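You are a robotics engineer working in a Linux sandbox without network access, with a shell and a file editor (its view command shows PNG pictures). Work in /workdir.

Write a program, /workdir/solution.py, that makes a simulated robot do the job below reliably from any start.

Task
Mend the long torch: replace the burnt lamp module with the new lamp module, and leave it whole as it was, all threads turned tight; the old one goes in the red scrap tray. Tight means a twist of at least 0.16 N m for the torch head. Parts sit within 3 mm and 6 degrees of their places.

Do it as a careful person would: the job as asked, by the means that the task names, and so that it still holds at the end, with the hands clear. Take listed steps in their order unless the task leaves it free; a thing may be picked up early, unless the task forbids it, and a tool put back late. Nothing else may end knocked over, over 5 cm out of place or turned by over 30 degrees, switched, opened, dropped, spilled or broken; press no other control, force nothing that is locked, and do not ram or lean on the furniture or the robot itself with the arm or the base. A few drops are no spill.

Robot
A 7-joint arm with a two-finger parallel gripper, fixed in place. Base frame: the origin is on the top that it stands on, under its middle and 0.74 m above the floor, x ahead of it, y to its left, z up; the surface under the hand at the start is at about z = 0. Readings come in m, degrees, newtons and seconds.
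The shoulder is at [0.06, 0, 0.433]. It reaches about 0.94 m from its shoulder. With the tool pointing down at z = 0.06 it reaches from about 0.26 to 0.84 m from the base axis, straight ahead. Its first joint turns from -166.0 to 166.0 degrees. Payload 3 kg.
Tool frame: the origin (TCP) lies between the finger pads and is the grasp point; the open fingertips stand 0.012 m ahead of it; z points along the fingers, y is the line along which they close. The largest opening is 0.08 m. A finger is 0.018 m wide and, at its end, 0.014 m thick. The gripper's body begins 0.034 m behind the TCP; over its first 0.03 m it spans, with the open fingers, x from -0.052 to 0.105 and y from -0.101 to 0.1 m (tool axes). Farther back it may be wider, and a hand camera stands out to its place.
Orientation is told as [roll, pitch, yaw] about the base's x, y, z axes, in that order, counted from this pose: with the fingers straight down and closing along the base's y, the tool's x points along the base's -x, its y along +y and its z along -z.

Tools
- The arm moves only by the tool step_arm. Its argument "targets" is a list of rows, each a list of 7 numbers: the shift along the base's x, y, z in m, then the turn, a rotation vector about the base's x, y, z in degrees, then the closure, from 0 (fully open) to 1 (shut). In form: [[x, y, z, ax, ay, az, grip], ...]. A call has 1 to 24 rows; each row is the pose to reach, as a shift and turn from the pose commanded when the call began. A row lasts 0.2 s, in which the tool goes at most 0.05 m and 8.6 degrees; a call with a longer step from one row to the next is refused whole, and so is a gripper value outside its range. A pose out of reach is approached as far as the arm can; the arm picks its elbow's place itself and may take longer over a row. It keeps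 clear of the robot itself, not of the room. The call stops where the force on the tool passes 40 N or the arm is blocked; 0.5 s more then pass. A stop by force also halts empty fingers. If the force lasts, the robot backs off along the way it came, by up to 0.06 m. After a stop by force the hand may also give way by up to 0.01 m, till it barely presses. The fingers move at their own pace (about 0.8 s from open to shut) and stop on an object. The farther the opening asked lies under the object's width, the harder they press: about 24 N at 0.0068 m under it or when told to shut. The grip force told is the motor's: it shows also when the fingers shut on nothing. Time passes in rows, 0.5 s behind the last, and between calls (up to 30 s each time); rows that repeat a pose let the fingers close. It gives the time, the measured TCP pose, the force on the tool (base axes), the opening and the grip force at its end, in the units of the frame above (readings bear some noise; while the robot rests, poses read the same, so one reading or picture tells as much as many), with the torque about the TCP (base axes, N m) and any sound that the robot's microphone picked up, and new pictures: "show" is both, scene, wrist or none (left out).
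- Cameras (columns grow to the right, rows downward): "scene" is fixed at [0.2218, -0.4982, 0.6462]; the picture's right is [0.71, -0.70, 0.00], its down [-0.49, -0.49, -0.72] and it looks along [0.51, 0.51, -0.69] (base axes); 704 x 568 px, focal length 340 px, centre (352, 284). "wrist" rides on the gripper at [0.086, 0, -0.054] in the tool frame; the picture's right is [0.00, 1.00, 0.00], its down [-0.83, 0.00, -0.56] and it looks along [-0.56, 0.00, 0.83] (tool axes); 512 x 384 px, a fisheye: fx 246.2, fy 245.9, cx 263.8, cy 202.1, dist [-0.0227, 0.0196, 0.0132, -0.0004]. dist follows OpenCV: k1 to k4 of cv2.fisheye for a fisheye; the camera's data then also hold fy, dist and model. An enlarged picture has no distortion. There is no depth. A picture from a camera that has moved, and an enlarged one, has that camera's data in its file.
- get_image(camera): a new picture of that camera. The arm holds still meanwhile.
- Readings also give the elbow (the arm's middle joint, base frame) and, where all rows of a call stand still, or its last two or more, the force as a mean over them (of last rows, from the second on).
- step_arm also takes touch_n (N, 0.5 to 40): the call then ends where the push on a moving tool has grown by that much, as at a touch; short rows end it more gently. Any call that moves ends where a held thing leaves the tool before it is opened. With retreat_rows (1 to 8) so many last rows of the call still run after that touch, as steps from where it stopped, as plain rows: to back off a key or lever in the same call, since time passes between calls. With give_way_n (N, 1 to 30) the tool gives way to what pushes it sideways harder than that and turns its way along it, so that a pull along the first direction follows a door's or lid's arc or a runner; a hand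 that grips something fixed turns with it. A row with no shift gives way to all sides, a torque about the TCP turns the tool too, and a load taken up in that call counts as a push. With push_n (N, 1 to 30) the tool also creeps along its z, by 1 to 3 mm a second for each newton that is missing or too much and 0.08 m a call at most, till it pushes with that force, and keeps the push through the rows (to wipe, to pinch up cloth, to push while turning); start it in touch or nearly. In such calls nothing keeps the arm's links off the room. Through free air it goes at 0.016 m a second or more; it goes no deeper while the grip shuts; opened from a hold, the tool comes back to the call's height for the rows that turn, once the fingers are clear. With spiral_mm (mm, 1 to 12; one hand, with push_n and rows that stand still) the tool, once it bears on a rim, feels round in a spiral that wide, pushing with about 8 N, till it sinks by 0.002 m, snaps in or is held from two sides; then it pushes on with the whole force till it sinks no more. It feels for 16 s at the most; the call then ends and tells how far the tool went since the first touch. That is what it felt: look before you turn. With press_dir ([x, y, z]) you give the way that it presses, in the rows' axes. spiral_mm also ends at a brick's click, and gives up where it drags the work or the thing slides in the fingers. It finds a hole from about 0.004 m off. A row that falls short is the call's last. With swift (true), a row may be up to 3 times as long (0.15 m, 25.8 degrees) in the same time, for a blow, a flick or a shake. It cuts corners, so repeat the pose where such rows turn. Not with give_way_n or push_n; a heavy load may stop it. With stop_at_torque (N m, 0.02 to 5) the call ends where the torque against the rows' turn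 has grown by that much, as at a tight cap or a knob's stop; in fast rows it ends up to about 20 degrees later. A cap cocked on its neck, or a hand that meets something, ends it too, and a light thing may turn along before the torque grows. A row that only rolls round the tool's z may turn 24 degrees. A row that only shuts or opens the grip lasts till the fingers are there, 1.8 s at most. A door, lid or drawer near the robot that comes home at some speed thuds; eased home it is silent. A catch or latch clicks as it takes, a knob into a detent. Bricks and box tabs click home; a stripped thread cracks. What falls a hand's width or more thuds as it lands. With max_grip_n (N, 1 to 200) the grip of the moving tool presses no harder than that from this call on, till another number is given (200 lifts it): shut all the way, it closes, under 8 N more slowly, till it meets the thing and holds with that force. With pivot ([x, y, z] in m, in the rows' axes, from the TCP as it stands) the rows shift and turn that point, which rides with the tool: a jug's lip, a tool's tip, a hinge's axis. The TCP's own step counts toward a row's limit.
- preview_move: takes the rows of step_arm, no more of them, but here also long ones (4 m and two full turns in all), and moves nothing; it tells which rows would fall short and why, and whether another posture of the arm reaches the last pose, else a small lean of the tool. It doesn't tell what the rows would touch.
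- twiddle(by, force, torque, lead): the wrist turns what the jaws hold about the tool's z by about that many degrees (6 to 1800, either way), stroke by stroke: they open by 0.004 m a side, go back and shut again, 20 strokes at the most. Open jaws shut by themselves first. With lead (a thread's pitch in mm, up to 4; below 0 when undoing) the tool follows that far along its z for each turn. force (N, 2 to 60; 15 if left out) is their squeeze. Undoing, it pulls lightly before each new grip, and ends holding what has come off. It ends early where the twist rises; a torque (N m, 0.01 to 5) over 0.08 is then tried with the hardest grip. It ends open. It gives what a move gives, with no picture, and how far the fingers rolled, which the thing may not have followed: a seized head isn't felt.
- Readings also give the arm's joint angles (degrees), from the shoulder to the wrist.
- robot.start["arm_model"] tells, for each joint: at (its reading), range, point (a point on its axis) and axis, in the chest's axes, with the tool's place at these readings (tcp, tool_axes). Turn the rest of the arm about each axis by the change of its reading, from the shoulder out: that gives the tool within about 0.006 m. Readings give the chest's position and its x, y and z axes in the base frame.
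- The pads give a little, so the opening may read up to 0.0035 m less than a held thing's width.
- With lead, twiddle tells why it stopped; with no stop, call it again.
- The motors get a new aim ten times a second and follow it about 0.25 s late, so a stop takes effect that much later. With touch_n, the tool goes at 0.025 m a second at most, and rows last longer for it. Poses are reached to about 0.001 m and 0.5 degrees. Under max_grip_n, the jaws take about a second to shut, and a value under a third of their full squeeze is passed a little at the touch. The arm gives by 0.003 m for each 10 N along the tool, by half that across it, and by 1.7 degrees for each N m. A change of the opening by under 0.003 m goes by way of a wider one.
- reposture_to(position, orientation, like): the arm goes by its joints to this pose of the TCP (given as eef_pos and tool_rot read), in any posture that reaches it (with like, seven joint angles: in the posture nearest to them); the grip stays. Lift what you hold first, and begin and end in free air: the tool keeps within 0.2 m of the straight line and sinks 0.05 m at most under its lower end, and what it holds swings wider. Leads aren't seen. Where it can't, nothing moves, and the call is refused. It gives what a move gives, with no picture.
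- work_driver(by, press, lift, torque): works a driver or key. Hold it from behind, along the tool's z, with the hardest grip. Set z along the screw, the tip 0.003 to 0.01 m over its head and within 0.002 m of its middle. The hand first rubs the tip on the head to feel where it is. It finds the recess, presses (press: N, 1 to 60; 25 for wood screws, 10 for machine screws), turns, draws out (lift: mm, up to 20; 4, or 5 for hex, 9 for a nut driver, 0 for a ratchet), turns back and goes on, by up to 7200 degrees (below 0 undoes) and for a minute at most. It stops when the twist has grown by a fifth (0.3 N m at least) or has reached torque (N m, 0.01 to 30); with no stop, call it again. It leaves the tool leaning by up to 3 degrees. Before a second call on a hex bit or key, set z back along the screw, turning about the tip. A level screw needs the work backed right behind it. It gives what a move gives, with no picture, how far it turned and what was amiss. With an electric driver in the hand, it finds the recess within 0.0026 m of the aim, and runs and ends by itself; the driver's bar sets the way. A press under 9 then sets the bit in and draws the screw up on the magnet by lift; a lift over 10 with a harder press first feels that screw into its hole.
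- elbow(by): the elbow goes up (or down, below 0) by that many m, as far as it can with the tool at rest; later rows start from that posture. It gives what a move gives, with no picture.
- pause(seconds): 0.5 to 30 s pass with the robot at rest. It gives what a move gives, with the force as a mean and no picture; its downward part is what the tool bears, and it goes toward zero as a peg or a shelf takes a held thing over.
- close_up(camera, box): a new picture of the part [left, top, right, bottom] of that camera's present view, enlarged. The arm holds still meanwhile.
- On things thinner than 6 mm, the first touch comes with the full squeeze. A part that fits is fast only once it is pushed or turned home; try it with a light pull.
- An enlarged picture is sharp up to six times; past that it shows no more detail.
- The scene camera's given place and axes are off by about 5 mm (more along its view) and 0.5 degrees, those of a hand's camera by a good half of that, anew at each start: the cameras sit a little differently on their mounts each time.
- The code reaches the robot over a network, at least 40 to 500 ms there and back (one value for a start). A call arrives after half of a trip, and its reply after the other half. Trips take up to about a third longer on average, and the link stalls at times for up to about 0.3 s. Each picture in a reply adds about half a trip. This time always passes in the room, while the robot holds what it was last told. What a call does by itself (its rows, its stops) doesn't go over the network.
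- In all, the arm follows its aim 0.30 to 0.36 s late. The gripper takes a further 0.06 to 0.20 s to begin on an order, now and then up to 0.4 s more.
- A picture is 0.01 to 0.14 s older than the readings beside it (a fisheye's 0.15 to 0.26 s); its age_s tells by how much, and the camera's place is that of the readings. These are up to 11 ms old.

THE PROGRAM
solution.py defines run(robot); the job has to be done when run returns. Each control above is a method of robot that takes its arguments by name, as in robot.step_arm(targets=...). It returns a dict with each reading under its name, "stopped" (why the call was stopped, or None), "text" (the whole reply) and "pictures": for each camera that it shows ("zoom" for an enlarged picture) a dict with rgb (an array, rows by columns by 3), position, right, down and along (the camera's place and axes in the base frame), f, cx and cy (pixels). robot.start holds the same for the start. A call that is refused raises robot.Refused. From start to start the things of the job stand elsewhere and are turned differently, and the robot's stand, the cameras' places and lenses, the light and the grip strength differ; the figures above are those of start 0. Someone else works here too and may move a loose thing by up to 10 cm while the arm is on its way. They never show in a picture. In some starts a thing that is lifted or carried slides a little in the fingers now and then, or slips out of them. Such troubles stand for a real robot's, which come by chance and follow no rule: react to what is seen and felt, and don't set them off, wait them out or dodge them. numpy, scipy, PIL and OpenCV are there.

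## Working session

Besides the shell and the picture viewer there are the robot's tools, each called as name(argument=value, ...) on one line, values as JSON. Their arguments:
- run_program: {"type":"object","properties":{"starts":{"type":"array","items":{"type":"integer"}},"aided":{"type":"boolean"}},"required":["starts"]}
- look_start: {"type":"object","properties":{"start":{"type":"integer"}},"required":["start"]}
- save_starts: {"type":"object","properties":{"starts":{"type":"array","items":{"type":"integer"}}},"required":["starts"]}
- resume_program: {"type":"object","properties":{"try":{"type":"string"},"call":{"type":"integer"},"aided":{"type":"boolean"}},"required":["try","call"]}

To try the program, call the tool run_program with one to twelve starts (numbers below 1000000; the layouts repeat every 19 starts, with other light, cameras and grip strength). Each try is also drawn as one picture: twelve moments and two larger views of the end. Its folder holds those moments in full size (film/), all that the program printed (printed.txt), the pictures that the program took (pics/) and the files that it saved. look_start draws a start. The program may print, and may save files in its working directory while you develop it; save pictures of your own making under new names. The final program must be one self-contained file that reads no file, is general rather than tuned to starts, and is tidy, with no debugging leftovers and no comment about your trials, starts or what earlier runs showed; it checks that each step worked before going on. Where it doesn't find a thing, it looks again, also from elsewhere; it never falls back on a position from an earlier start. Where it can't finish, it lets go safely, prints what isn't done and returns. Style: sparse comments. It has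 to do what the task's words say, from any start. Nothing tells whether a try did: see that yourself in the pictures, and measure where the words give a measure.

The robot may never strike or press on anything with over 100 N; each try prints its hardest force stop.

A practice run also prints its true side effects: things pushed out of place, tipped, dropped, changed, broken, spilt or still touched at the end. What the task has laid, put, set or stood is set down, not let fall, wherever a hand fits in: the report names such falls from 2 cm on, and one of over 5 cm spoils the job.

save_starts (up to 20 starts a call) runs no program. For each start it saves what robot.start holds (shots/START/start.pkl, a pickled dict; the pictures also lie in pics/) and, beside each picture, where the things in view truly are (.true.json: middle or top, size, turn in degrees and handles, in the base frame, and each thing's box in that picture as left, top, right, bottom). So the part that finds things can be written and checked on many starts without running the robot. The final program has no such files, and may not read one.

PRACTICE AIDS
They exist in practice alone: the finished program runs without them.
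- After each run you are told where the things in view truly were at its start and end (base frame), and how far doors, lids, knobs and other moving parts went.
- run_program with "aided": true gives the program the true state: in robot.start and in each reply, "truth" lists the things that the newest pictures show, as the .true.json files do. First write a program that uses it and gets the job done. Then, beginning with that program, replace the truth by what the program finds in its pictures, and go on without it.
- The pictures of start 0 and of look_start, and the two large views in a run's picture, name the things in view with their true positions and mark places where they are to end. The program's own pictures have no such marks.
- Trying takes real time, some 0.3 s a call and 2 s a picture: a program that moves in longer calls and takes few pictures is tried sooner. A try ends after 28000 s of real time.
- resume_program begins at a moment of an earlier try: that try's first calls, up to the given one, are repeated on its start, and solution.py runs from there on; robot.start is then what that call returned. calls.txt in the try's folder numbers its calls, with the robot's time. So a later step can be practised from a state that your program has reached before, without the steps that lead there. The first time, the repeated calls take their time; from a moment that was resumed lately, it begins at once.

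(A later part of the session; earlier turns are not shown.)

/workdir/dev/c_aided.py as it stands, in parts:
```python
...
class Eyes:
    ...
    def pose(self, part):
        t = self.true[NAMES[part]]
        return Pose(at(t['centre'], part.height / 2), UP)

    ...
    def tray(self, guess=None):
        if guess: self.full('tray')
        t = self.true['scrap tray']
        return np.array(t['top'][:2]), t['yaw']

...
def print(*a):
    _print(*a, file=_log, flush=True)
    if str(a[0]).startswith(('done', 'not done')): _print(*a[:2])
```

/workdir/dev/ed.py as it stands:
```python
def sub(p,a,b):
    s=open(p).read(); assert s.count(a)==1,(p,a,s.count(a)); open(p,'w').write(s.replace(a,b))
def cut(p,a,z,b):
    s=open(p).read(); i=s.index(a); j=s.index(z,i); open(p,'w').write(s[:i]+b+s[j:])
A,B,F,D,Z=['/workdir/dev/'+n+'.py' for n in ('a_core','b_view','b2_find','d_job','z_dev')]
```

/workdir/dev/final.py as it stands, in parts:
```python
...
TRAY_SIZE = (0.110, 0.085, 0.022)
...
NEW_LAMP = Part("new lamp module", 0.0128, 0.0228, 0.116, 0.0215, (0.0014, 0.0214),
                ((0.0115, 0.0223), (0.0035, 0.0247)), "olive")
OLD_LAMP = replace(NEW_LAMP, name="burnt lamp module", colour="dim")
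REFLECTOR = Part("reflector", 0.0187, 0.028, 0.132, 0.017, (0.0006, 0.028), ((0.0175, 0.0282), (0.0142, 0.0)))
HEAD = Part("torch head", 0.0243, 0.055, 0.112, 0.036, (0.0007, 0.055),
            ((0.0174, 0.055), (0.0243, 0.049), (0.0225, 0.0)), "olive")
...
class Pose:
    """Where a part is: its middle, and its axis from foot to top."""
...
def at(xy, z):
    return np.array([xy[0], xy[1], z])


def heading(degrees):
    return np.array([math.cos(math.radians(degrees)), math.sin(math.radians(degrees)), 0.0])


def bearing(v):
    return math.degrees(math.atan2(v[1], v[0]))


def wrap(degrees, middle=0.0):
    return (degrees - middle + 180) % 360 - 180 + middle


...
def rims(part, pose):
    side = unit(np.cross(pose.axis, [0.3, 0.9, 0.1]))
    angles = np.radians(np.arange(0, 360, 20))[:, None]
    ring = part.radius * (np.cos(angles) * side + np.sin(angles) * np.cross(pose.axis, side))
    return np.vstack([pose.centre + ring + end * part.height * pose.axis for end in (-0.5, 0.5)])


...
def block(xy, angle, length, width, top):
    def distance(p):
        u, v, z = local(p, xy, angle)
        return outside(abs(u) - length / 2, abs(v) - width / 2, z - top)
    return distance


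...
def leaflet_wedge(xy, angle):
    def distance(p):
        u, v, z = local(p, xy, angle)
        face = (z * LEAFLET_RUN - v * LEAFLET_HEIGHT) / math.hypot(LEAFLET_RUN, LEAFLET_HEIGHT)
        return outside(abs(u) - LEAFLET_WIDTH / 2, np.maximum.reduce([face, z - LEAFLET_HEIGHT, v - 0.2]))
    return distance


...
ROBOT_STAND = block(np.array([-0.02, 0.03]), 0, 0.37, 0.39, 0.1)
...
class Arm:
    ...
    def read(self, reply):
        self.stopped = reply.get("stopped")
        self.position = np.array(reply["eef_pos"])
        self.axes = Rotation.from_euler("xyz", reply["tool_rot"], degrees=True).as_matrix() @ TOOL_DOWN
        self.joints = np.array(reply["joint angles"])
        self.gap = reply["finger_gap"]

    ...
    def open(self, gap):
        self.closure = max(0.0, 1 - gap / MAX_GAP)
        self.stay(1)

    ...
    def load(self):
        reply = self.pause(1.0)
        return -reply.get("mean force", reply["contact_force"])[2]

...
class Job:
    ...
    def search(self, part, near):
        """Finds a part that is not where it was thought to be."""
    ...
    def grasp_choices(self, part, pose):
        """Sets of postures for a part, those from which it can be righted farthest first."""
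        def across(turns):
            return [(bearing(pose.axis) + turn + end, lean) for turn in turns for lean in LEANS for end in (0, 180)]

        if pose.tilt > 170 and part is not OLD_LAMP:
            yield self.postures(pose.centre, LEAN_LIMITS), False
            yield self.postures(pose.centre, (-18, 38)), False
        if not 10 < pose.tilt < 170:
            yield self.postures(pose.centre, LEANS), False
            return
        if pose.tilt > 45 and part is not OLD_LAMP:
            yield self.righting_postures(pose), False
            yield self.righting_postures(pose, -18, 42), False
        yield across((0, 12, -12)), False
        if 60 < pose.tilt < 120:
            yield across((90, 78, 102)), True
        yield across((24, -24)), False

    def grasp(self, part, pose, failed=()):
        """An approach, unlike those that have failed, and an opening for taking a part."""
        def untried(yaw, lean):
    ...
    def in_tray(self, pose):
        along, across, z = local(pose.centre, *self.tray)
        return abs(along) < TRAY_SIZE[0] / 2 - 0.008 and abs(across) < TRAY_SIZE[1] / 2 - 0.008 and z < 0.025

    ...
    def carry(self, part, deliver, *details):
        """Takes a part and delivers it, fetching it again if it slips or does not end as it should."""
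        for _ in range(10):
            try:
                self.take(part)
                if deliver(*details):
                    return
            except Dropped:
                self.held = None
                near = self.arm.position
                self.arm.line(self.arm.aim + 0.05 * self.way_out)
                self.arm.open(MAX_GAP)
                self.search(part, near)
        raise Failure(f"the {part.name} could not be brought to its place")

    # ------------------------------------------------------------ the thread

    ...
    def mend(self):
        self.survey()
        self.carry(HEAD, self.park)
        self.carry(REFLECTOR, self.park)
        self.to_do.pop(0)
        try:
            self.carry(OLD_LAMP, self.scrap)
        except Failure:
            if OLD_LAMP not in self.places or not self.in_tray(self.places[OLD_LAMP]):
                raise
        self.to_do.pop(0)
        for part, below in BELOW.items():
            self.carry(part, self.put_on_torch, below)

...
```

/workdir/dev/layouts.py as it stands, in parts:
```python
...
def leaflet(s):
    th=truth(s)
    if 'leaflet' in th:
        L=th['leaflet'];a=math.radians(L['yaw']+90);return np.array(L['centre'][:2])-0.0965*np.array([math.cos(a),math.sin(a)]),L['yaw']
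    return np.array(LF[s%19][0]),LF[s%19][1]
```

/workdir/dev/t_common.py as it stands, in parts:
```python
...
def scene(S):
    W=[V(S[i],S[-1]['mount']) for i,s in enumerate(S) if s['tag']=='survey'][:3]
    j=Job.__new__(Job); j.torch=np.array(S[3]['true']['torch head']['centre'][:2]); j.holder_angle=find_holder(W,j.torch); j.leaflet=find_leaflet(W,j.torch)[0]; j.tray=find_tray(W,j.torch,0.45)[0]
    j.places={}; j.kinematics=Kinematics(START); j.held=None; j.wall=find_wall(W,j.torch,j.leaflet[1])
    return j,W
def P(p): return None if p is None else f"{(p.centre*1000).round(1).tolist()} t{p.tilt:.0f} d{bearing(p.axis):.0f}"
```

run_program(starts=[122,124,126,127,129,2001,121], aided=true)

```text
start 122: the program ran to its end; ended at 801 s after 428 calls; force stops 0; side effects: torch reflector on the floor; torch burnt was dropped, not set down; picture: runs/020_start122/film.png
truly, at the start (base frame, m): lamp module middle [0.074, -0.284, 0.012], turned -173.0 degrees; reflector middle [0.22, -0.284, 0.146], turned -90.0 degrees; torch head middle [0.22, -0.284, 0.14], turned -90.0 degrees; burnt lamp module middle [0.22, -0.284, 0.128], turned -90.0 degrees; scrap tray top [0.244, -0.411, 0.004], turned -111.0 degrees; leaflet middle [0.466, -0.243, 0.133], turned -93.0 degrees; long torch body middle [0.22, -0.284, 0.066], turned -90.0 degrees
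truly, at the end (base frame, m): lamp module middle [0.22, -0.284, 0.128], turned -137.0 degrees; torch head middle [0.315, -0.229, 0.028], turned -98.0 degrees; burnt lamp module middle [0.24, -0.376, 0.016], turned -89.0 degrees; scrap tray top [0.244, -0.411, 0.004], turned -111.0 degrees; leaflet middle [0.466, -0.243, 0.133], turned -93.0 degrees; long torch body middle [0.22, -0.284, 0.066], turned -87.0 degrees
Stopped, because the reflector was not found. Not done: putting the torch together with the new lamp module; tightening the torch head.

start 124: the program ran to its end; ended at 803 s after 432 calls; force stops 0; side effects: none; picture: runs/020_start124/film.png
truly, at the start (base frame, m): lamp module middle [0.282, 0.387, 0.012], turned 12.0 degrees; torch head middle [0.234, 0.32, 0.14], turned 0.0 degrees; scrap tray top [0.466, 0.297, 0.004], turned -154.0 degrees; red scrap tray middle [0.466, 0.297, 0.011], turned -154.0 degrees; long torch body middle [0.234, 0.32, 0.066], turned 0.0 degrees
truly, at the end (base frame, m): lamp module middle [0.234, 0.32, 0.128], turned 68.0 degrees; reflector middle [0.234, 0.32, 0.146], turned 22.0 degrees; torch head middle [0.234, 0.32, 0.14], turned -27.0 degrees; burnt lamp module middle [0.462, 0.296, 0.017], turned 11.0 degrees; scrap tray top [0.471, 0.298, 0.004], turned -155.0 degrees; long torch body middle [0.234, 0.32, 0.066], turned -4.0 degrees; leaflet middle [0.275, 0.563, 0.133], turned -4.0 degrees; red scrap tray middle [0.471, 0.298, 0.011], turned -155.0 degrees
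The torch is mended.

start 126: the program ran to its end; ended at 614 s after 348 calls; force stops 0; side effects: torch burnt was dropped, not set down; picture: runs/020_start126/film.png
truly, at the start (base frame, m): lamp module middle [0.281, -0.388, 0.012], turned 156.0 degrees; reflector middle [0.27, -0.284, 0.146], turned -90.0 degrees; torch head middle [0.27, -0.284, 0.14], turned -90.0 degrees; burnt lamp module middle [0.27, -0.284, 0.128], turned -90.0 degrees; scrap tray top [0.288, -0.5, 0.004], turned 43.0 degrees; long torch body middle [0.27, -0.284, 0.066], turned -90.0 degrees; leaflet middle [0.494, -0.312, 0.133], turned -92.0 degrees; red scrap tray middle [0.288, -0.5, 0.011], turned 43.0 degrees
truly, at the end (base frame, m): lamp module middle [0.27, -0.284, 0.128], turned -99.0 degrees; reflector middle [0.27, -0.284, 0.146], turned 149.0 degrees; torch head middle [0.27, -0.284, 0.14], turned -102.0 degrees; burnt lamp module middle [0.232, -0.495, 0.017], turned -34.0 degrees; scrap tray top [0.267, -0.483, 0.004], turned 38.0 degrees; long torch body middle [0.27, -0.284, 0.066], turned -94.0 degrees; leaflet middle [0.494, -0.312, 0.133], turned -92.0 degrees; red scrap tray middle [0.267, -0.483, 0.011], turned 38.0 degrees
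The torch is mended.

start 127: the program ran to its end; ended at 569 s after 257 calls; force stops 0; side effects: torch burnt was dropped, not set down; picture: runs/020_start127/film.png
truly, at the start (base frame, m): lamp module middle [0.369, 0.403, 0.012], turned -80.0 degrees; reflector middle [0.334, 0.32, 0.146], turned 0.0 degrees; torch head middle [0.334, 0.32, 0.14], turned 0.0 degrees; burnt lamp module middle [0.334, 0.32, 0.128], turned 0.0 degrees; scrap tray top [0.411, 0.18, 0.004], turned -74.0 degrees; long torch body middle [0.334, 0.32, 0.066], turned 0.0 degrees; red scrap tray middle [0.411, 0.18, 0.011], turned -74.0 degrees
truly, at the end (base frame, m): lamp module middle [0.35, 0.182, 0.013], turned -11.0 degrees; reflector middle [0.493, 0.32, 0.014], turned -10.0 degrees; torch head middle [0.199, 0.32, 0.028], turned 100.0 degrees; burnt lamp module middle [0.41, 0.177, 0.017], turned 120.0 degrees; scrap tray top [0.412, 0.18, 0.004], turned -74.0 degrees; long torch body middle [0.334, 0.32, 0.066], turned 3.0 degrees; red scrap tray middle [0.412, 0.18, 0.011], turned -74.0 degrees
Stopped, because the hand does not fit round the new lamp module. Not done: putting the torch together with the new lamp module; tightening the torch head.

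start 129: the program ran to its end; ended at 1057 s after 567 calls; force stops 0; side effects: none; picture: runs/020_start129/film.png
truly, at the start (base frame, m): lamp module middle [0.663, 0.335, 0.012], turned 60.0 degrees; reflector middle [0.634, 0.27, 0.146], turned 0.0 degrees; torch head middle [0.634, 0.27, 0.14], turned 0.0 degrees; burnt lamp module middle [0.634, 0.27, 0.128], turned 0.0 degrees; scrap tray top [0.785, 0.297, 0.004], turned -176.0 degrees; long torch body middle [0.634, 0.27, 0.066], turned 0.0 degrees
truly, at the end (base frame, m): lamp module middle [0.634, 0.27, 0.128], turned 44.0 degrees; reflector middle [0.633, 0.27, 0.146], turned 33.0 degrees; torch head middle [0.634, 0.27, 0.14], turned 46.0 degrees; burnt lamp module middle [0.785, 0.296, 0.016], turned 31.0 degrees; scrap tray top [0.785, 0.297, 0.004], turned -176.0 degrees; long torch body middle [0.634, 0.27, 0.066], turned -3.0 degrees; leaflet middle [0.644, 0.515, 0.133], turned 1.0 degrees; red scrap tray middle [0.785, 0.297, 0.011], turned -176.0 degrees
The torch is mended.

start 2001: the program ran to its end; ended at 480 s after 252 calls; force stops 0; side effects: none; picture: runs/020_start2001/film.png
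truly, at the start (base frame, m): lamp module middle [0.446, 0.248, 0.012], turned -48.0 degrees; reflector middle [0.434, 0.32, 0.146], turned 0.0 degrees; torch head middle [0.434, 0.32, 0.14], turned 0.0 degrees; burnt lamp module middle [0.434, 0.32, 0.128], turned 0.0 degrees; scrap tray top [0.712, 0.351, 0.004], turned 23.0 degrees; long torch body middle [0.434, 0.32, 0.066], turned 0.0 degrees; leaflet middle [0.428, 0.565, 0.133], turned -1.0 degrees
truly, at the end (base frame, m): lamp module middle [0.434, 0.319, 0.128], turned -31.0 degrees; reflector middle [0.434, 0.319, 0.146], turned 12.0 degrees; torch head middle [0.434, 0.32, 0.14], turned 53.0 degrees; burnt lamp module middle [0.707, 0.348, 0.016], turned 16.0 degrees; scrap tray top [0.712, 0.351, 0.004], turned 23.0 degrees; long torch body middle [0.434, 0.32, 0.066], turned -3.0 degrees; leaflet middle [0.428, 0.565, 0.133], turned -1.0 degrees; red scrap tray middle [0.712, 0.351, 0.011], turned 23.0 degrees
The torch is mended.

start 121: the program ran to its end; ended at 659 s after 337 calls; force stops 0; side effects: none; picture: runs/020_start121/film.png
truly, at the start (base frame, m): lamp module middle [0.615, -0.15, 0.012], turned 52.0 degrees; reflector middle [0.498, -0.045, 0.146], turned -45.0 degrees; torch head middle [0.498, -0.045, 0.14], turned -45.0 degrees; scrap tray top [0.488, -0.234, 0.004], turned -37.0 degrees; long torch body middle [0.498, -0.045, 0.066], turned -45.0 degrees; red scrap tray middle [0.488, -0.234, 0.011], turned -37.0 degrees; leaflet middle [0.681, 0.09, 0.133], turned -37.0 degrees
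truly, at the end (base frame, m): lamp module middle [0.615, -0.15, 0.012], turned 52.0 degrees; reflector middle [0.129, 0.018, 0.018], turned -138.0 degrees; torch head middle [0.402, -0.1, 0.028], turned -82.0 degrees; burnt lamp module middle [0.498, -0.045, 0.128], turned -41.0 degrees; scrap tray top [0.488, -0.234, 0.004], turned -37.0 degrees; long torch body middle [0.498, -0.045, 0.066], turned -42.0 degrees; red scrap tray middle [0.488, -0.234, 0.011], turned -37.0 degrees
Stopped, because the reflector was not found. Not done: taking the torch apart; scrapping the burnt lamp module; putting the torch together with the new lamp module; tightening the torch head.
```

```bash
cd /workdir/runs; for s in 122 126 127; do echo == $s; grep -v "^[0-9]*s     \|bezel\|twist\|load" 020_start$s/log.txt | cut -c1-170 | tail -n +22 | head -70; done
```

```text
== 122
167s grasp reflector turn 30 lean 0.0 slanted False gap 0.061
174s   nearby #18 reflector [219.6, -283.6, 146.0] tilt 0 dir 0 q 0.60 true [0.22, -0.284, 0.146] tilt 0 yaw -86.0
182s close reflector True 0.0378
187s   held #19 reflector moved [-0.7, -0.0, 0.9] [220.2, -283.7, 185.7] tilt 0 dir -120 q 0.60 true [0.22, -0.284, 0.186] tilt 0 yaw -86.0
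192s   held #21 reflector moved [0.0, 0.0, -0.1] [84.8, -444.3, 83.6] tilt 0 dir -102 q 0.59 true [0.085, -0.444, 0.084] tilt 0 yaw -112.0
198s    stop: stopped in row 7: the force on the tool changed by as much as was asked; the commanded pos [-0.1, -0.2, 0.4]
198s   touched [0.4, -0.4, 11.3]
202s   nearby #22 reflector [85.0, -444.3, 14.0] tilt 0 dir 0 q 0.59 true [0.085, -0.445, 0.014] tilt 0 yaw -112.0
202s set down True [85.1, -444.8] lean -0
202s grasp burnt lamp module turn 30 lean 0.0 slanted False gap 0.042
208s   nearby #23 burnt lamp module [219.7, -283.3, 127.4] tilt 0 dir 0 q 0.51 true [0.22, -0.284, 0.128] tilt 0 yaw -86.0
215s close burnt lamp module True 0.0246
225s FORCED DROP burnt lamp module [238.1, -373.8]
227s    sound: None 0] chest position: [0.0001, -0.0004, 0.4331] chest axes: [[1.0, 0.0, 0.0], [0.0, 1.0, 0.0], [0.0, 0.0, 1.0]] heard: thud
233s SEARCH burnt lamp module [237.9, -373.2, 200.0]
248s   tray #26 [244.1, -411.5] 68 q 0.72 [0.244, -0.411, 0.004]
248s   guesses #26 [[240.0, -376.6], [239.0, -378.2], [296.1, -245.5]] true [0.24, -0.376, 0.016] tilt 0 yaw -89.0
268s   inspected True [239.8, -376.2, 15.4] tilt 0 dir 0 true [0.24, -0.376, 0.016] tilt 0 yaw -89.0
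268s FOUND burnt lamp module [239.8, -376.2, 15.4] tilt 0 dir 0 true [0.24, -0.376, 0.016] tilt 0 yaw -89.0
268s grasp new lamp module turn 35 lean 10 slanted False gap 0.042
285s   nearby #30 new lamp module [73.6, -284.0, 11.4] tilt 0 dir 0 q 0.77 true [0.074, -0.284, 0.012] tilt 0 yaw -173.0
294s close new lamp module True 0.0245
302s   nearby #31 neck [219.9, -283.8, 118.8] tilt 0 dir 0 q 0.65 true [0.22, -0.284, 0.066] tilt 0 yaw -86.0
302s   held #32 new lamp module moved [-0.2, -0.0, 0.7] [220.2, -284.3, 185.1] tilt 0 dir -16 q 0.57 true [0.22, -0.284, 0.187] tilt 0 yaw -137.0
305s   held #33 new lamp module moved [0.4, -0.0, -0.3] [219.3, -283.7, 139.6] tilt 0 dir -16 q 0.60 true [0.22, -0.284, 0.141] tilt 0 yaw -137.0
308s    stop: stopped in row 8: the force on the tool changed by as much as was asked; the commanded pos [0.8, 0.2, -0.2]
308s   touched [-0.1, 0.0, 3.2]
313s   nearby #34 new lamp module [219.6, -283.7, 127.4] tilt 0 dir 0 q 0.69 true [0.22, -0.284, 0.128] tilt 0 yaw -137.0
313s put on neck True
313s grasp reflector turn 30 lean 0 slanted False gap 0.061
319s   nearby #35 reflector [85.2, -444.5, 14.0] tilt 0 dir 0 q 0.58 true [0.085, -0.445, 0.014] tilt 0 yaw -112.0
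327s close reflector True 0.0373
338s FORCED DROP reflector [199.4, -307.8]
339s    sound: None 0] chest position: [0.0001, -0.0004, 0.4331] chest axes: [[1.0, 0.0, 0.0], [0.0, 1.0, 0.0], [0.0, 0.0, 1.0]] heard: thud
343s    sound: None st position: [0.0001, -0.0004, 0.4331] chest axes: [[1.0, 0.0, 0.0], [0.0, 1.0, 0.0], [0.0, 0.0, 1.0]] heard: thud, thud
346s SEARCH reflector [199.9, -307.7, 199.4]
362s   inspected False None true [-0.448, 1.046, -0.721] tilt 90 yaw 92.0
379s   tray #41 [245.6, -411.5] 69 q 0.60 [0.244, -0.411, 0.004]
379s   guesses #41 [[215.7, -418.9], [271.2, -381.2], [248.6, -417.2]] true [-0.448, 1.046, -0.721] tilt 90 yaw 92.0
398s   inspected False None true [-0.448, 1.046, -0.721] tilt 90 yaw 92.0
415s   inspected False None true [-0.448, 1.046, -0.721] tilt 90 yaw 92.0
431s   inspected False None true [-0.448, 1.046, -0.721] tilt 90 yaw 92.0
448s   inspected False None true [-0.448, 1.046, -0.721] tilt 90 yaw 92.0
465s   tray #56 [244.1, -412.2] 68 q 0.56 [0.244, -0.411, 0.004]
465s   guesses #56 [[221.7, -401.0], [584.4, 80.6], [249.1, -417.4]] true [-0.448, 1.046, -0.721] tilt 90 yaw 92.0
483s   inspected False None true [-0.448, 1.046, -0.721] tilt 90 yaw 92.0
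501s   inspected False None true [-0.448, 1.046, -0.721] tilt 90 yaw 92.0
516s   inspected False None true [-0.448, 1.046, -0.721] tilt 90 yaw 92.0
532s   tray #69 [244.9, -410.7] 68 q 0.71 [0.244, -0.411, 0.004]
532s   guesses #69 [[588.1, -494.1], [310.6, -257.8], [244.9, -380.8]] true [-0.448, 1.046, -0.721] tilt 90 yaw 92.0
551s   inspected False None true [-0.448, 1.046, -0.721] tilt 90 yaw 92.0
566s   inspected False None true [-0.448, 1.046, -0.721] tilt 90 yaw 92.0
582s   inspected False None true [-0.448, 1.046, -0.721] tilt 90 yaw 92.0
599s   tray #81 [245.6, -407.7] 68 q 0.53 [0.244, -0.411, 0.004]
599s   guesses #81 [[190.1, 179.6], [317.7, 180.4], [252.4, 178.9]] true [-0.448, 1.046, -0.721] tilt 90 yaw 92.0
619s   inspected False None true [-0.448, 1.046, -0.721] tilt 90 yaw 92.0
637s   inspected False None true [-0.448, 1.046, -0.721] tilt 90 yaw 92.0
656s   inspected False None true [-0.448, 1.046, -0.721] tilt 90 yaw 92.0
673s   tray #96 [241.1, -410.0] 69 q 0.56 [0.244, -0.411, 0.004]
673s   guesses #96 [[477.7, -469.1], [-219.8, -501.3], [248.2, -420.3]] true [-0.448, 1.046, -0.721] tilt 90 yaw 92.0
691s   inspected False None true [-0.448, 1.046, -0.721] tilt 90 yaw 92.0
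706s   inspected False None true [-0.448, 1.046, -0.721] tilt 90 yaw 92.0
722s   inspected False None true [-0.448, 1.046, -0.721] tilt 90 yaw 92.0
740s   tray #109 [243.4, -410.7] 69 q 0.54 [0.244, -0.411, 0.004]
740s   guesses #109 [[220.9, -403.2], [249.2, -419.4], [312.2, 160.3]] true [-0.448, 1.046, -0.721] tilt 90 yaw 92.0
758s   inspected False None true [-0.448, 1.046, -0.721] tilt 90 yaw 92.0
775s   inspected False None true [-0.448, 1.046, -0.721] tilt 90 yaw 92.0
796s   inspected False None true [-0.448, 1.046, -0.721] tilt 90 yaw 92.0
801s cpu 111
== 126
153s   nearby #18 reflector [269.8, -283.6, 146.0] tilt 0 dir 0 q 0.59 true [0.27, -0.283, 0.146] tilt 0 yaw -87.0
163s close reflector True 0.0375
166s   held #19 reflector moved [-0.3, -0.0, 0.7] [269.1, -284.2, 186.8] tilt 0 dir 66 q 0.57 true [0.269, -0.284, 0.187] tilt 0 yaw -87.0
176s FORCED DROP reflector [280.2, -266.3]
178s    sound: None  chest position: [0.0, 0.0002, 0.4332] chest axes: [[1.0, 0.0, 0.0], [0.0, 1.0, 0.0], [0.0, 0.0, 1.0]] heard: thud, thud
183s SEARCH reflector [279.0, -267.5, 199.7]
198s   inspected False None true [0.43, 0.018, 0.014] tilt 180 yaw 28.0
213s   tray #25 [284.3, -496.9] 42 q 0.45 [0.288, -0.5, 0.004]
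213s   guesses #25 [[426.8, 14.5], [424.5, 2.5], [330.0, -480.5]] true [0.43, 0.018, 0.014] tilt 180 yaw 28.0
229s   inspected True [429.8, 18.3, 14.0] tilt 180 dir -180 true [0.43, 0.018, 0.014] tilt 180 yaw 28.0
229s FOUND reflector [429.8, 18.3, 14.0] tilt 180 dir -180 true [0.43, 0.018, 0.014] tilt 180 yaw 28.0
229s grasp reflector turn 195 lean -25 slanted False gap 0.061
245s   nearby #29 reflector [429.7, 18.4, 14.0] tilt 180 dir 0 q 0.60 true [0.43, 0.018, 0.014] tilt 180 yaw 28.0
253s close reflector True 0.0369
256s   held #30 reflector moved [-1.1, -0.0, 0.7] [428.8, 17.4, 54.1] tilt 180 dir -43 q 0.66 true [0.43, 0.018, 0.054] tilt 180 yaw 28.0
278s   held #32 reflector moved [-1.0, -0.0, 0.3] [135.5, -443.9, 91.5] tilt 110 dir 175 q 0.65 true [0.135, -0.444, 0.092] tilt 109 yaw -145.0
284s    stop: stopped in row 7: the force on the tool changed by as much as was asked; the commanded pos [-0.2, 0.7, 0.1]
284s   touched [-0.1, -0.3, 11.0]
287s   nearby #33 reflector [141.1, -455.9, 14.0] tilt 0 dir 0 q 0.24 true [0.14, -0.445, 0.019] tilt 90 yaw -95.0
312s   inspected True [139.1, -445.5, 18.7] tilt 90 dir 175 true [0.14, -0.445, 0.019] tilt 90 yaw -95.0
312s set down True [135.1, -444.7] lean 45
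312s grasp reflector turn -105 lean 45 slanted False gap 0.061
318s   nearby #38 reflector [139.9, -445.6, 18.7] tilt 90 dir 176 q 0.57 true [0.14, -0.445, 0.019] tilt 90 yaw -95.0
325s close reflector True 0.0366
329s   held #39 reflector moved [-0.3, 0.0, 0.3] [140.1, -445.6, 57.8] tilt 88 dir 175 q 0.55 true [0.14, -0.446, 0.058] tilt 90 yaw -95.0
340s   held #41 reflector moved [-2.1, 0.0, 0.6] [136.3, -446.2, 89.4] tilt 18 dir -51 q 0.51 true [0.135, -0.445, 0.089] tilt 20 yaw 114.0
346s    stop: stopped in row 6: the force on the tool changed by as much as was asked; the commanded pos [-0.6, 0.5, 1.2]
346s   touched [-0.4, 0.5, 12.3]
349s   nearby #42 reflector [133.8, -443.5, 14.0] tilt 0 dir 0 q 0.61 true [0.134, -0.443, 0.014] tilt 0 yaw 115.0
349s set down True [135.1, -444.7] lean -25
349s grasp burnt lamp module turn 30 lean 0.0 slanted False gap 0.042
357s   nearby #43 burnt lamp module [269.5, -283.8, 127.4] tilt 0 dir 0 q 0.54 true [0.27, -0.284, 0.128] tilt 0 yaw -87.0
366s close burnt lamp module True 0.0247
376s FORCED DROP burnt lamp module [283.6, -496.4]
377s    sound: None 220.0] chest position: [0.0, 0.0002, 0.4332] chest axes: [[1.0, 0.0, 0.0], [0.0, 1.0, 0.0], [0.0, 0.0, 1.0]] heard: thud
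383s SEARCH burnt lamp module [283.6, -496.5, 199.2]
397s   tray #46 [267.0, -482.6] 38 q 0.75 [0.267, -0.483, 0.004]
397s   guesses #46 [[233.8, -495.4], [233.9, -495.6], [254.8, -425.7]] true [0.232, -0.495, 0.017] tilt 90 yaw -34.0
415s   inspected True [232.5, -494.0, 16.8] tilt 90 dir 56 true [0.232, -0.495, 0.017] tilt 90 yaw -34.0
415s FOUND burnt lamp module [232.5, -494.0, 16.8] tilt 90 dir 56 true [0.232, -0.495, 0.017] tilt 90 yaw -34.0
415s grasp new lamp module turn -60 lean 0 slanted False gap 0.042
424s   nearby #50 new lamp module [281.0, -388.3, 11.4] tilt 0 dir 0 q 0.77 true [0.281, -0.388, 0.012] tilt 0 yaw 156.0
434s close new lamp module True 0.0248
443s   nearby #51 neck [269.9, -284.0, 118.8] tilt 0 dir 0 q 0.62 true [0.27, -0.284, 0.066] tilt 0 yaw -87.0
443s   held #52 new lamp module moved [-0.1, 0.0, 0.3] [270.3, -284.0, 185.7] tilt 0 dir 145 q 0.53 true [0.27, -0.284, 0.187] tilt 0 yaw -92.0
448s   held #53 new lamp module moved [0.1, 0.0, -0.0] [270.7, -284.2, 139.5] tilt 0 dir 145 q 0.54 true [0.271, -0.284, 0.141] tilt 0 yaw -92.0
451s    stop: stopped in row 9: the force on the tool changed by as much as was asked; the commanded pos [-0.3, -0.1, 0.6]
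451s   touched [-0.3, 0.6, 3.8]
456s   nearby #54 new lamp module [269.5, -283.8, 127.4] tilt 0 dir 0 q 0.67 true [0.27, -0.284, 0.128] tilt 0 yaw -92.0
456s put on neck True
456s grasp reflector turn 30 lean 0 slanted False gap 0.061
460s   nearby #55 reflector [133.7, -443.1, 14.0] tilt 0 dir 0 q 0.58 true [0.134, -0.443, 0.014] tilt 0 yaw 115.0
470s close reflector True 0.0364
477s   nearby #56 new lamp module [269.7, -283.5, 127.4] tilt 0 dir 0 q 0.67 true [0.27, -0.284, 0.128] tilt 0 yaw -92.0
477s   held #57 reflector moved [-0.5, 0.0, 0.7] [270.0, -283.8, 206.2] tilt 0 dir -162 q 0.63 true [0.269, -0.284, 0.207] tilt 0 yaw 156.0
480s   held #58 reflector moved [0.0, 0.0, 0.0] [269.6, -283.8, 159.6] tilt 0 dir -162 q 0.63 true [0.269, -0.284, 0.16] tilt 0 yaw 156.0
483s    stop: stopped in row 9: the force on the tool changed by as much as was asked; the commanded pos [0.0, -0.3, 0.1]
483s   touched [0.0, 0.1, 3.4]
488s   nearby #59 reflector [269.2, -283.8, 146.0] tilt 0 dir 0 q 0.60 true [0.269, -0.284, 0.146] tilt 0 yaw 156.0
488s put on new lamp module True
488s grasp torch head turn 35 lean 0 slanted False gap 0.073
493s   nearby #60 torch head [161.0, -302.4, 27.5] tilt 0 dir 0 q 0.72 true [0.161, -0.303, 0.028] tilt 0 yaw -130.0
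500s close torch head True 0.0485
508s   nearby #61 reflector [269.3, -284.3, 146.0] tilt 0 dir 0 q 0.50 true [0.269, -0.284, 0.146] tilt 0 yaw 156.0
508s   held #62 torch head moved [-0.8, 0.0, 0.9] [270.8, -283.9, 240.9] tilt 0 dir 36 q 0.75 true [0.27, -0.284, 0.242] tilt 0 yaw -102.0
511s   held #63 torch head moved [0.0, 0.0, 0.0] [270.0, -284.1, 194.1] tilt 0 dir 36 q 0.75 true [0.27, -0.284, 0.195] tilt 0 yaw -102.0
518s    stop: stopped in row 4: the force on the tool changed by as much as was asked; the commanded pos [0.5, -0.4, -0.8]
518s   touched [0.2, 0.1, 7.9]
525s close torch head True 0.0485
537s close torch head True 0.0468
== 127
239s   held #42 reflector moved [-1.1, -0.0, 1.0] [334.0, 321.0, 183.8] tilt 0 dir -10 q 0.63 true [0.334, 0.32, 0.185] tilt 0 yaw 3.0
244s   held #44 reflector moved [0.1, -0.0, -0.2] [493.6, 320.8, 84.8] tilt 0 dir -69 q 0.58 true [0.493, 0.32, 0.086] tilt 0 yaw -10.0
252s    stop: stopped in row 7: the force on the tool changed by as much as was asked; the commanded pos [0.8, -1.9, 0.2]
252s   touched [-0.8, 0.6, 11.2]
256s   nearby #45 reflector [493.5, 320.4, 14.0] tilt 0 dir 0 q 0.59 true [0.493, 0.32, 0.014] tilt 0 yaw -10.0
256s set down True [494.2, 319.9] lean 0
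256s grasp burnt lamp module turn 30 lean 0.0 slanted False gap 0.042
264s   nearby #46 burnt lamp module [334.3, 319.8, 127.4] tilt 0 dir 0 q 0.54 true [0.334, 0.32, 0.128] tilt 0 yaw 3.0
275s close burnt lamp module True 0.0248
286s FORCED DROP burnt lamp module [394.6, 208.1]
288s    sound: None 0.0] chest position: [-0.0, -0.0001, 0.4331] chest axes: [[1.0, 0.0, 0.0], [0.0, 1.0, 0.0], [0.0, 0.0, 1.0]] heard: thud
296s SEARCH burnt lamp module [394.1, 208.2, 199.5]
313s   tray #49 [412.2, 179.7] 106 q 0.70 [0.412, 0.18, 0.004]
313s   guesses #49 [[309.7, 69.8], [371.9, 209.4], [407.4, 194.5]] true [0.309, 0.067, 0.013] tilt 90 yaw -119.0
338s   inspected True [307.4, 67.6, 12.8] tilt 90 dir 151 true [0.309, 0.067, 0.013] tilt 90 yaw -119.0
338s FOUND burnt lamp module [307.4, 67.6, 12.8] tilt 90 dir 151 true [0.309, 0.067, 0.013] tilt 90 yaw -119.0
338s grasp burnt lamp module turn 148 lean -10 slanted True gap 0.042
357s   nearby #53 burnt lamp module [307.6, 67.3, 12.8] tilt 90 dir 151 q 0.83 true [0.309, 0.067, 0.013] tilt 90 yaw -119.0
369s close burnt lamp module True 0.0245
384s   tray #54 [412.2, 178.9] 104 q 0.55 [0.412, 0.18, 0.004]
384s   held #55 burnt lamp module moved [1.6, 0.0, 0.2] [410.7, 178.9, 108.4] tilt 100 dir 32 q 0.53 true [0.409, 0.178, 0.109] tilt 80 yaw 139.0
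393s    stop: stopped in row 7: the force on the tool changed by as much as was asked; the commanded pos [0.6, 0.2, 0.9]
393s   touched [-0.1, 0.3, 11.2]
397s   nearby #56 burnt lamp module [413.0, 178.3, 15.4] tilt 0 dir 0 q 0.26 true [0.41, 0.177, 0.017] tilt 90 yaw 120.0
415s   inspected True [411.8, 177.6, 16.8] tilt 90 dir 30 true [0.41, 0.177, 0.017] tilt 90 yaw 120.0
415s set down True [412.2, 179.7] lean 0
415s grasp new lamp module turn 55 lean 0 slanted False gap 0.042
438s   nearby #60 new lamp module [368.8, 402.9, 11.4] tilt 0 dir 0 q 0.68 true [0.369, 0.403, 0.012] tilt 0 yaw -80.0
450s close new lamp module True 0.0246
462s FORCED DROP new lamp module [341.3, 335.9]
464s    sound: None 0.0] chest position: [-0.0, -0.0001, 0.4331] chest axes: [[1.0, 0.0, 0.0], [0.0, 1.0, 0.0], [0.0, 0.0, 1.0]] heard: thud
472s SEARCH new lamp module [340.9, 336.4, 199.6]
490s   WRONG COLOUR new lamp module
490s   WRONG COLOUR new lamp module
490s   WRONG COLOUR new lamp module
490s   WRONG COLOUR new lamp module
490s   WRONG COLOUR new lamp module
490s   inspected False None true [0.35, 0.182, 0.013] tilt 90 yaw -11.0
509s   tray #66 [410.7, 181.2] 104 q 0.56 [0.412, 0.18, 0.004]
509s   guesses #66 [[410.7, 176.1], [346.5, 182.5], [420.7, 161.1]] true [0.35, 0.182, 0.013] tilt 90 yaw -11.0
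532s   inspected False None true [0.35, 0.182, 0.013] tilt 90 yaw -11.0
562s   inspected True [350.3, 180.7, 12.8] tilt 90 dir 79 true [0.35, 0.182, 0.013] tilt 90 yaw -11.0
562s FOUND new lamp module [350.3, 180.7, 12.8] tilt 90 dir 79 true [0.35, 0.182, 0.013] tilt 90 yaw -11.0
569s cpu 81
```

```bash
cd /workdir; python3 - <<'E'
exec(open('/workdir/dev/ed.py').read())
sub(D,'''        try:
            self.carry(OLD_LAMP, self.scrap)
        except Failure:
            if OLD_LAMP not in self.places or not self.in_tray(self.places[OLD_LAMP]):
                raise
''','''        self.carry(OLD_LAMP, self.scrap)
''')
sub(D,'''                self.search(part, near)
        raise''','''                self.search(part, near)
                if part is OLD_LAMP and self.in_tray(self.places[part]):
                    return
        raise''')
sub(D,'''        yield across((24, -24)), False
''','''        yield across((24, -24)), False
        if 60 < pose.tilt < 120:
            yield across((66, 114)), True
''')
E
cat > dev/t_wl.py <<'E'
# parts resting against the tray, the holder and the leaflet: is there a grasp?
exec(open('/workdir/dev/t_common.py').read())
import collections
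rng=np.random.default_rng(int(sys.argv[1])); R=collections.defaultdict(list)
for run in sys.argv[2:]:
    S=load(run); j,W=scene(S)
    things={'tray':block(*j.tray,*TRAY_SIZE),'holder':block(j.torch,j.holder_angle,0.118,0.069,0.010),'leaflet':leaflet_wedge(*j.leaflet)}
    for n in range(27):
        part=(NEW_LAMP,REFLECTOR,HEAD)[n%3]; name=list(things)[n//3%3]; j.places={}
        while True:
            xy=j.torch+rng.uniform(0.04,0.33)*heading(rng.uniform(0,360))[:2]
            axis=heading(rng.uniform(0,360)); pose=Pose(at(xy,part.radius),axis); pts=np.vstack([rims(part,pose),pose.centre])
            c=things[name](pts).min()
            if 0<c<0.003 and min(t(pts).min() for t in things.values())>0 and ROBOT_STAND(pose.centre)>0.1: break
        t0=time.time()
        try: way,gap=j.grasp(part,pose); res='ok'
        except Failure: res='none'; print(run[-3:],part.name,name,P(pose),'torch',round(float(np.linalg.norm(xy-j.torch)),3),'leaflet',round(float(things['leaflet'](pose.centre)),3),'angle',round(wrap(2*(bearing(axis)-{'tray':j.tray[1],'holder':j.holder_angle,'leaflet':j.leaflet[1]}[name]))/2),f'{time.time()-t0:.0f}s',flush=True)
        R[name,part.name].append(res)
for k in sorted(R): print(k,collections.Counter(R[k]))
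E
cd runs; (python3 ../dev/t_wl.py 1 020_start127 020_start126 020_start129 > /tmp/mo1.txt 2>&1 &); python3 ../dev/t_wl.py 2 020_start124 020_start121 020_start2001 > /tmp/mo2.txt 2>&1; sleep 30; cat /tmp/mo1.txt /tmp/mo2.txt
```

```text
127 new lamp module tray [369.1, 244.9, 12.8] t90 d-114 torch 0.083 leaflet 0.184 angle -39 2s
127 new lamp module leaflet [345.2, 437.3, 12.8] t90 d-9 torch 0.118 leaflet 0.015 angle -10 3s
127 torch head holder [347.2, 378.6, 24.3] t90 d10 torch 0.06 leaflet 0.072 angle 8 5s
127 new lamp module tray [353.7, 156.8, 12.8] t90 d-35 torch 0.164 leaflet 0.261 angle 40 1s
127 new lamp module leaflet [475.6, 433.7, 12.8] t90 d53 torch 0.182 leaflet 0.02 angle 52 2s
126 new lamp module holder [321.8, -298.9, 12.8] t90 d-150 torch 0.054 leaflet 0.074 angle -62 2s
126 reflector holder [323.7, -264.1, 18.7] t90 d168 torch 0.057 leaflet 0.077 angle 76 3s
126 new lamp module leaflet [380.2, -400.6, 12.8] t90 d34 torch 0.16 leaflet 0.019 angle -53 2s
126 reflector holder [326.4, -285.2, 18.7] t90 d41 torch 0.056 leaflet 0.074 angle -51 3s
126 torch head leaflet [477.7, -74.1, 24.3] t90 d87 torch 0.295 leaflet 0.028 angle 0 5s
126 new lamp module holder [216.7, -251.0, 12.8] t90 d-110 torch 0.063 leaflet 0.169 angle -22 3s
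126 new lamp module leaflet [385.4, -307.2, 12.8] t90 d150 torch 0.118 leaflet 0.018 angle 63 3s
126 torch head leaflet [371.7, -337.4, 24.3] t90 d57 torch 0.115 leaflet 0.035 angle -30 3s
129 new lamp module tray [715.2, 273.2, 12.8] t90 d-38 torch 0.081 leaflet 0.136 angle -42 1s
129 new lamp module leaflet [416.3, 503.6, 12.8] t90 d-115 torch 0.319 leaflet 0.018 angle 64 2s
129 new lamp module tray [781.5, 352.1, 12.8] t90 d-176 torch 0.169 leaflet 0.068 angle 0 2s
129 reflector holder [639.6, 321.1, 18.7] t90 d-177 torch 0.051 leaflet 0.096 angle -1 2s
129 new lamp module leaflet [818.3, 408.1, 12.8] t90 d-80 torch 0.23 leaflet 0.019 angle -80 5s
('holder', 'new lamp module') Counter({'ok': 7, 'none': 2})
('holder', 'reflector') Counter({'ok': 6, 'none': 3})
('holder', 'torch head') Counter({'ok': 8, 'none': 1})
('leaflet', 'new lamp module') Counter({'none': 6, 'ok': 3})
('leaflet', 'reflector') Counter({'ok': 9})
('leaflet', 'torch head') Counter({'ok': 7, 'none': 2})
('tray', 'new lamp module') Counter({'ok': 5, 'none': 4})
('tray', 'reflector') Counter({'ok': 9})
('tray', 'torch head') Counter({'ok': 9})
124 reflector holder [257.9, 264.3, 18.7] t90 d118 torch 0.061 leaflet 0.187 angle -60 3s
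121 new lamp module leaflet [561.6, 45.2, 12.8] t90 d13 torch 0.11 leaflet 0.019 angle 51 2s
121 torch head leaflet [563.6, 26.4, 24.3] t90 d32 torch 0.097 leaflet 0.037 angle 70 4s
121 reflector holder [530.5, 1.1, 18.7] t90 d64 torch 0.056 leaflet 0.069 angle -70 4s
121 torch head leaflet [540.3, 44.0, 24.3] t90 d-93 torch 0.099 leaflet 0.037 angle -55 5s
121 new lamp module tray [446.7, -172.3, 12.8] t90 d-59 torch 0.137 leaflet 0.232 angle -22 2s
121 new lamp module leaflet [488.4, 101.2, 12.8] t90 d92 torch 0.146 leaflet 0.02 angle -50 2s
001 new lamp module leaflet [426.3, 458.9, 12.8] t90 d168 torch 0.139 leaflet 0.016 angle -11 3s
001 new lamp module leaflet [200.5, 545.5, 12.8] t90 d-73 torch 0.325 leaflet 0.018 angle -73 2s
001 new lamp module tray [754.6, 301.2, 12.8] t90 d148 torch 0.321 leaflet 0.192 angle -54 2s
('holder', 'new lamp module') Counter({'ok': 9})
('holder', 'reflector') Counter({'ok': 7, 'none': 2})
('holder', 'torch head') Counter({'ok': 9})
('leaflet', 'new lamp module') Counter({'ok': 5, 'none': 4})
('leaflet', 'reflector') Counter({'ok': 9})
('leaflet', 'torch head') Counter({'ok': 7, 'none': 2})
('tray', 'new lamp module') Counter({'ok': 7, 'none': 2})
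('tray', 'reflector') Counter({'ok': 9})
('tray', 'torch head') Counter({'ok': 9})
```

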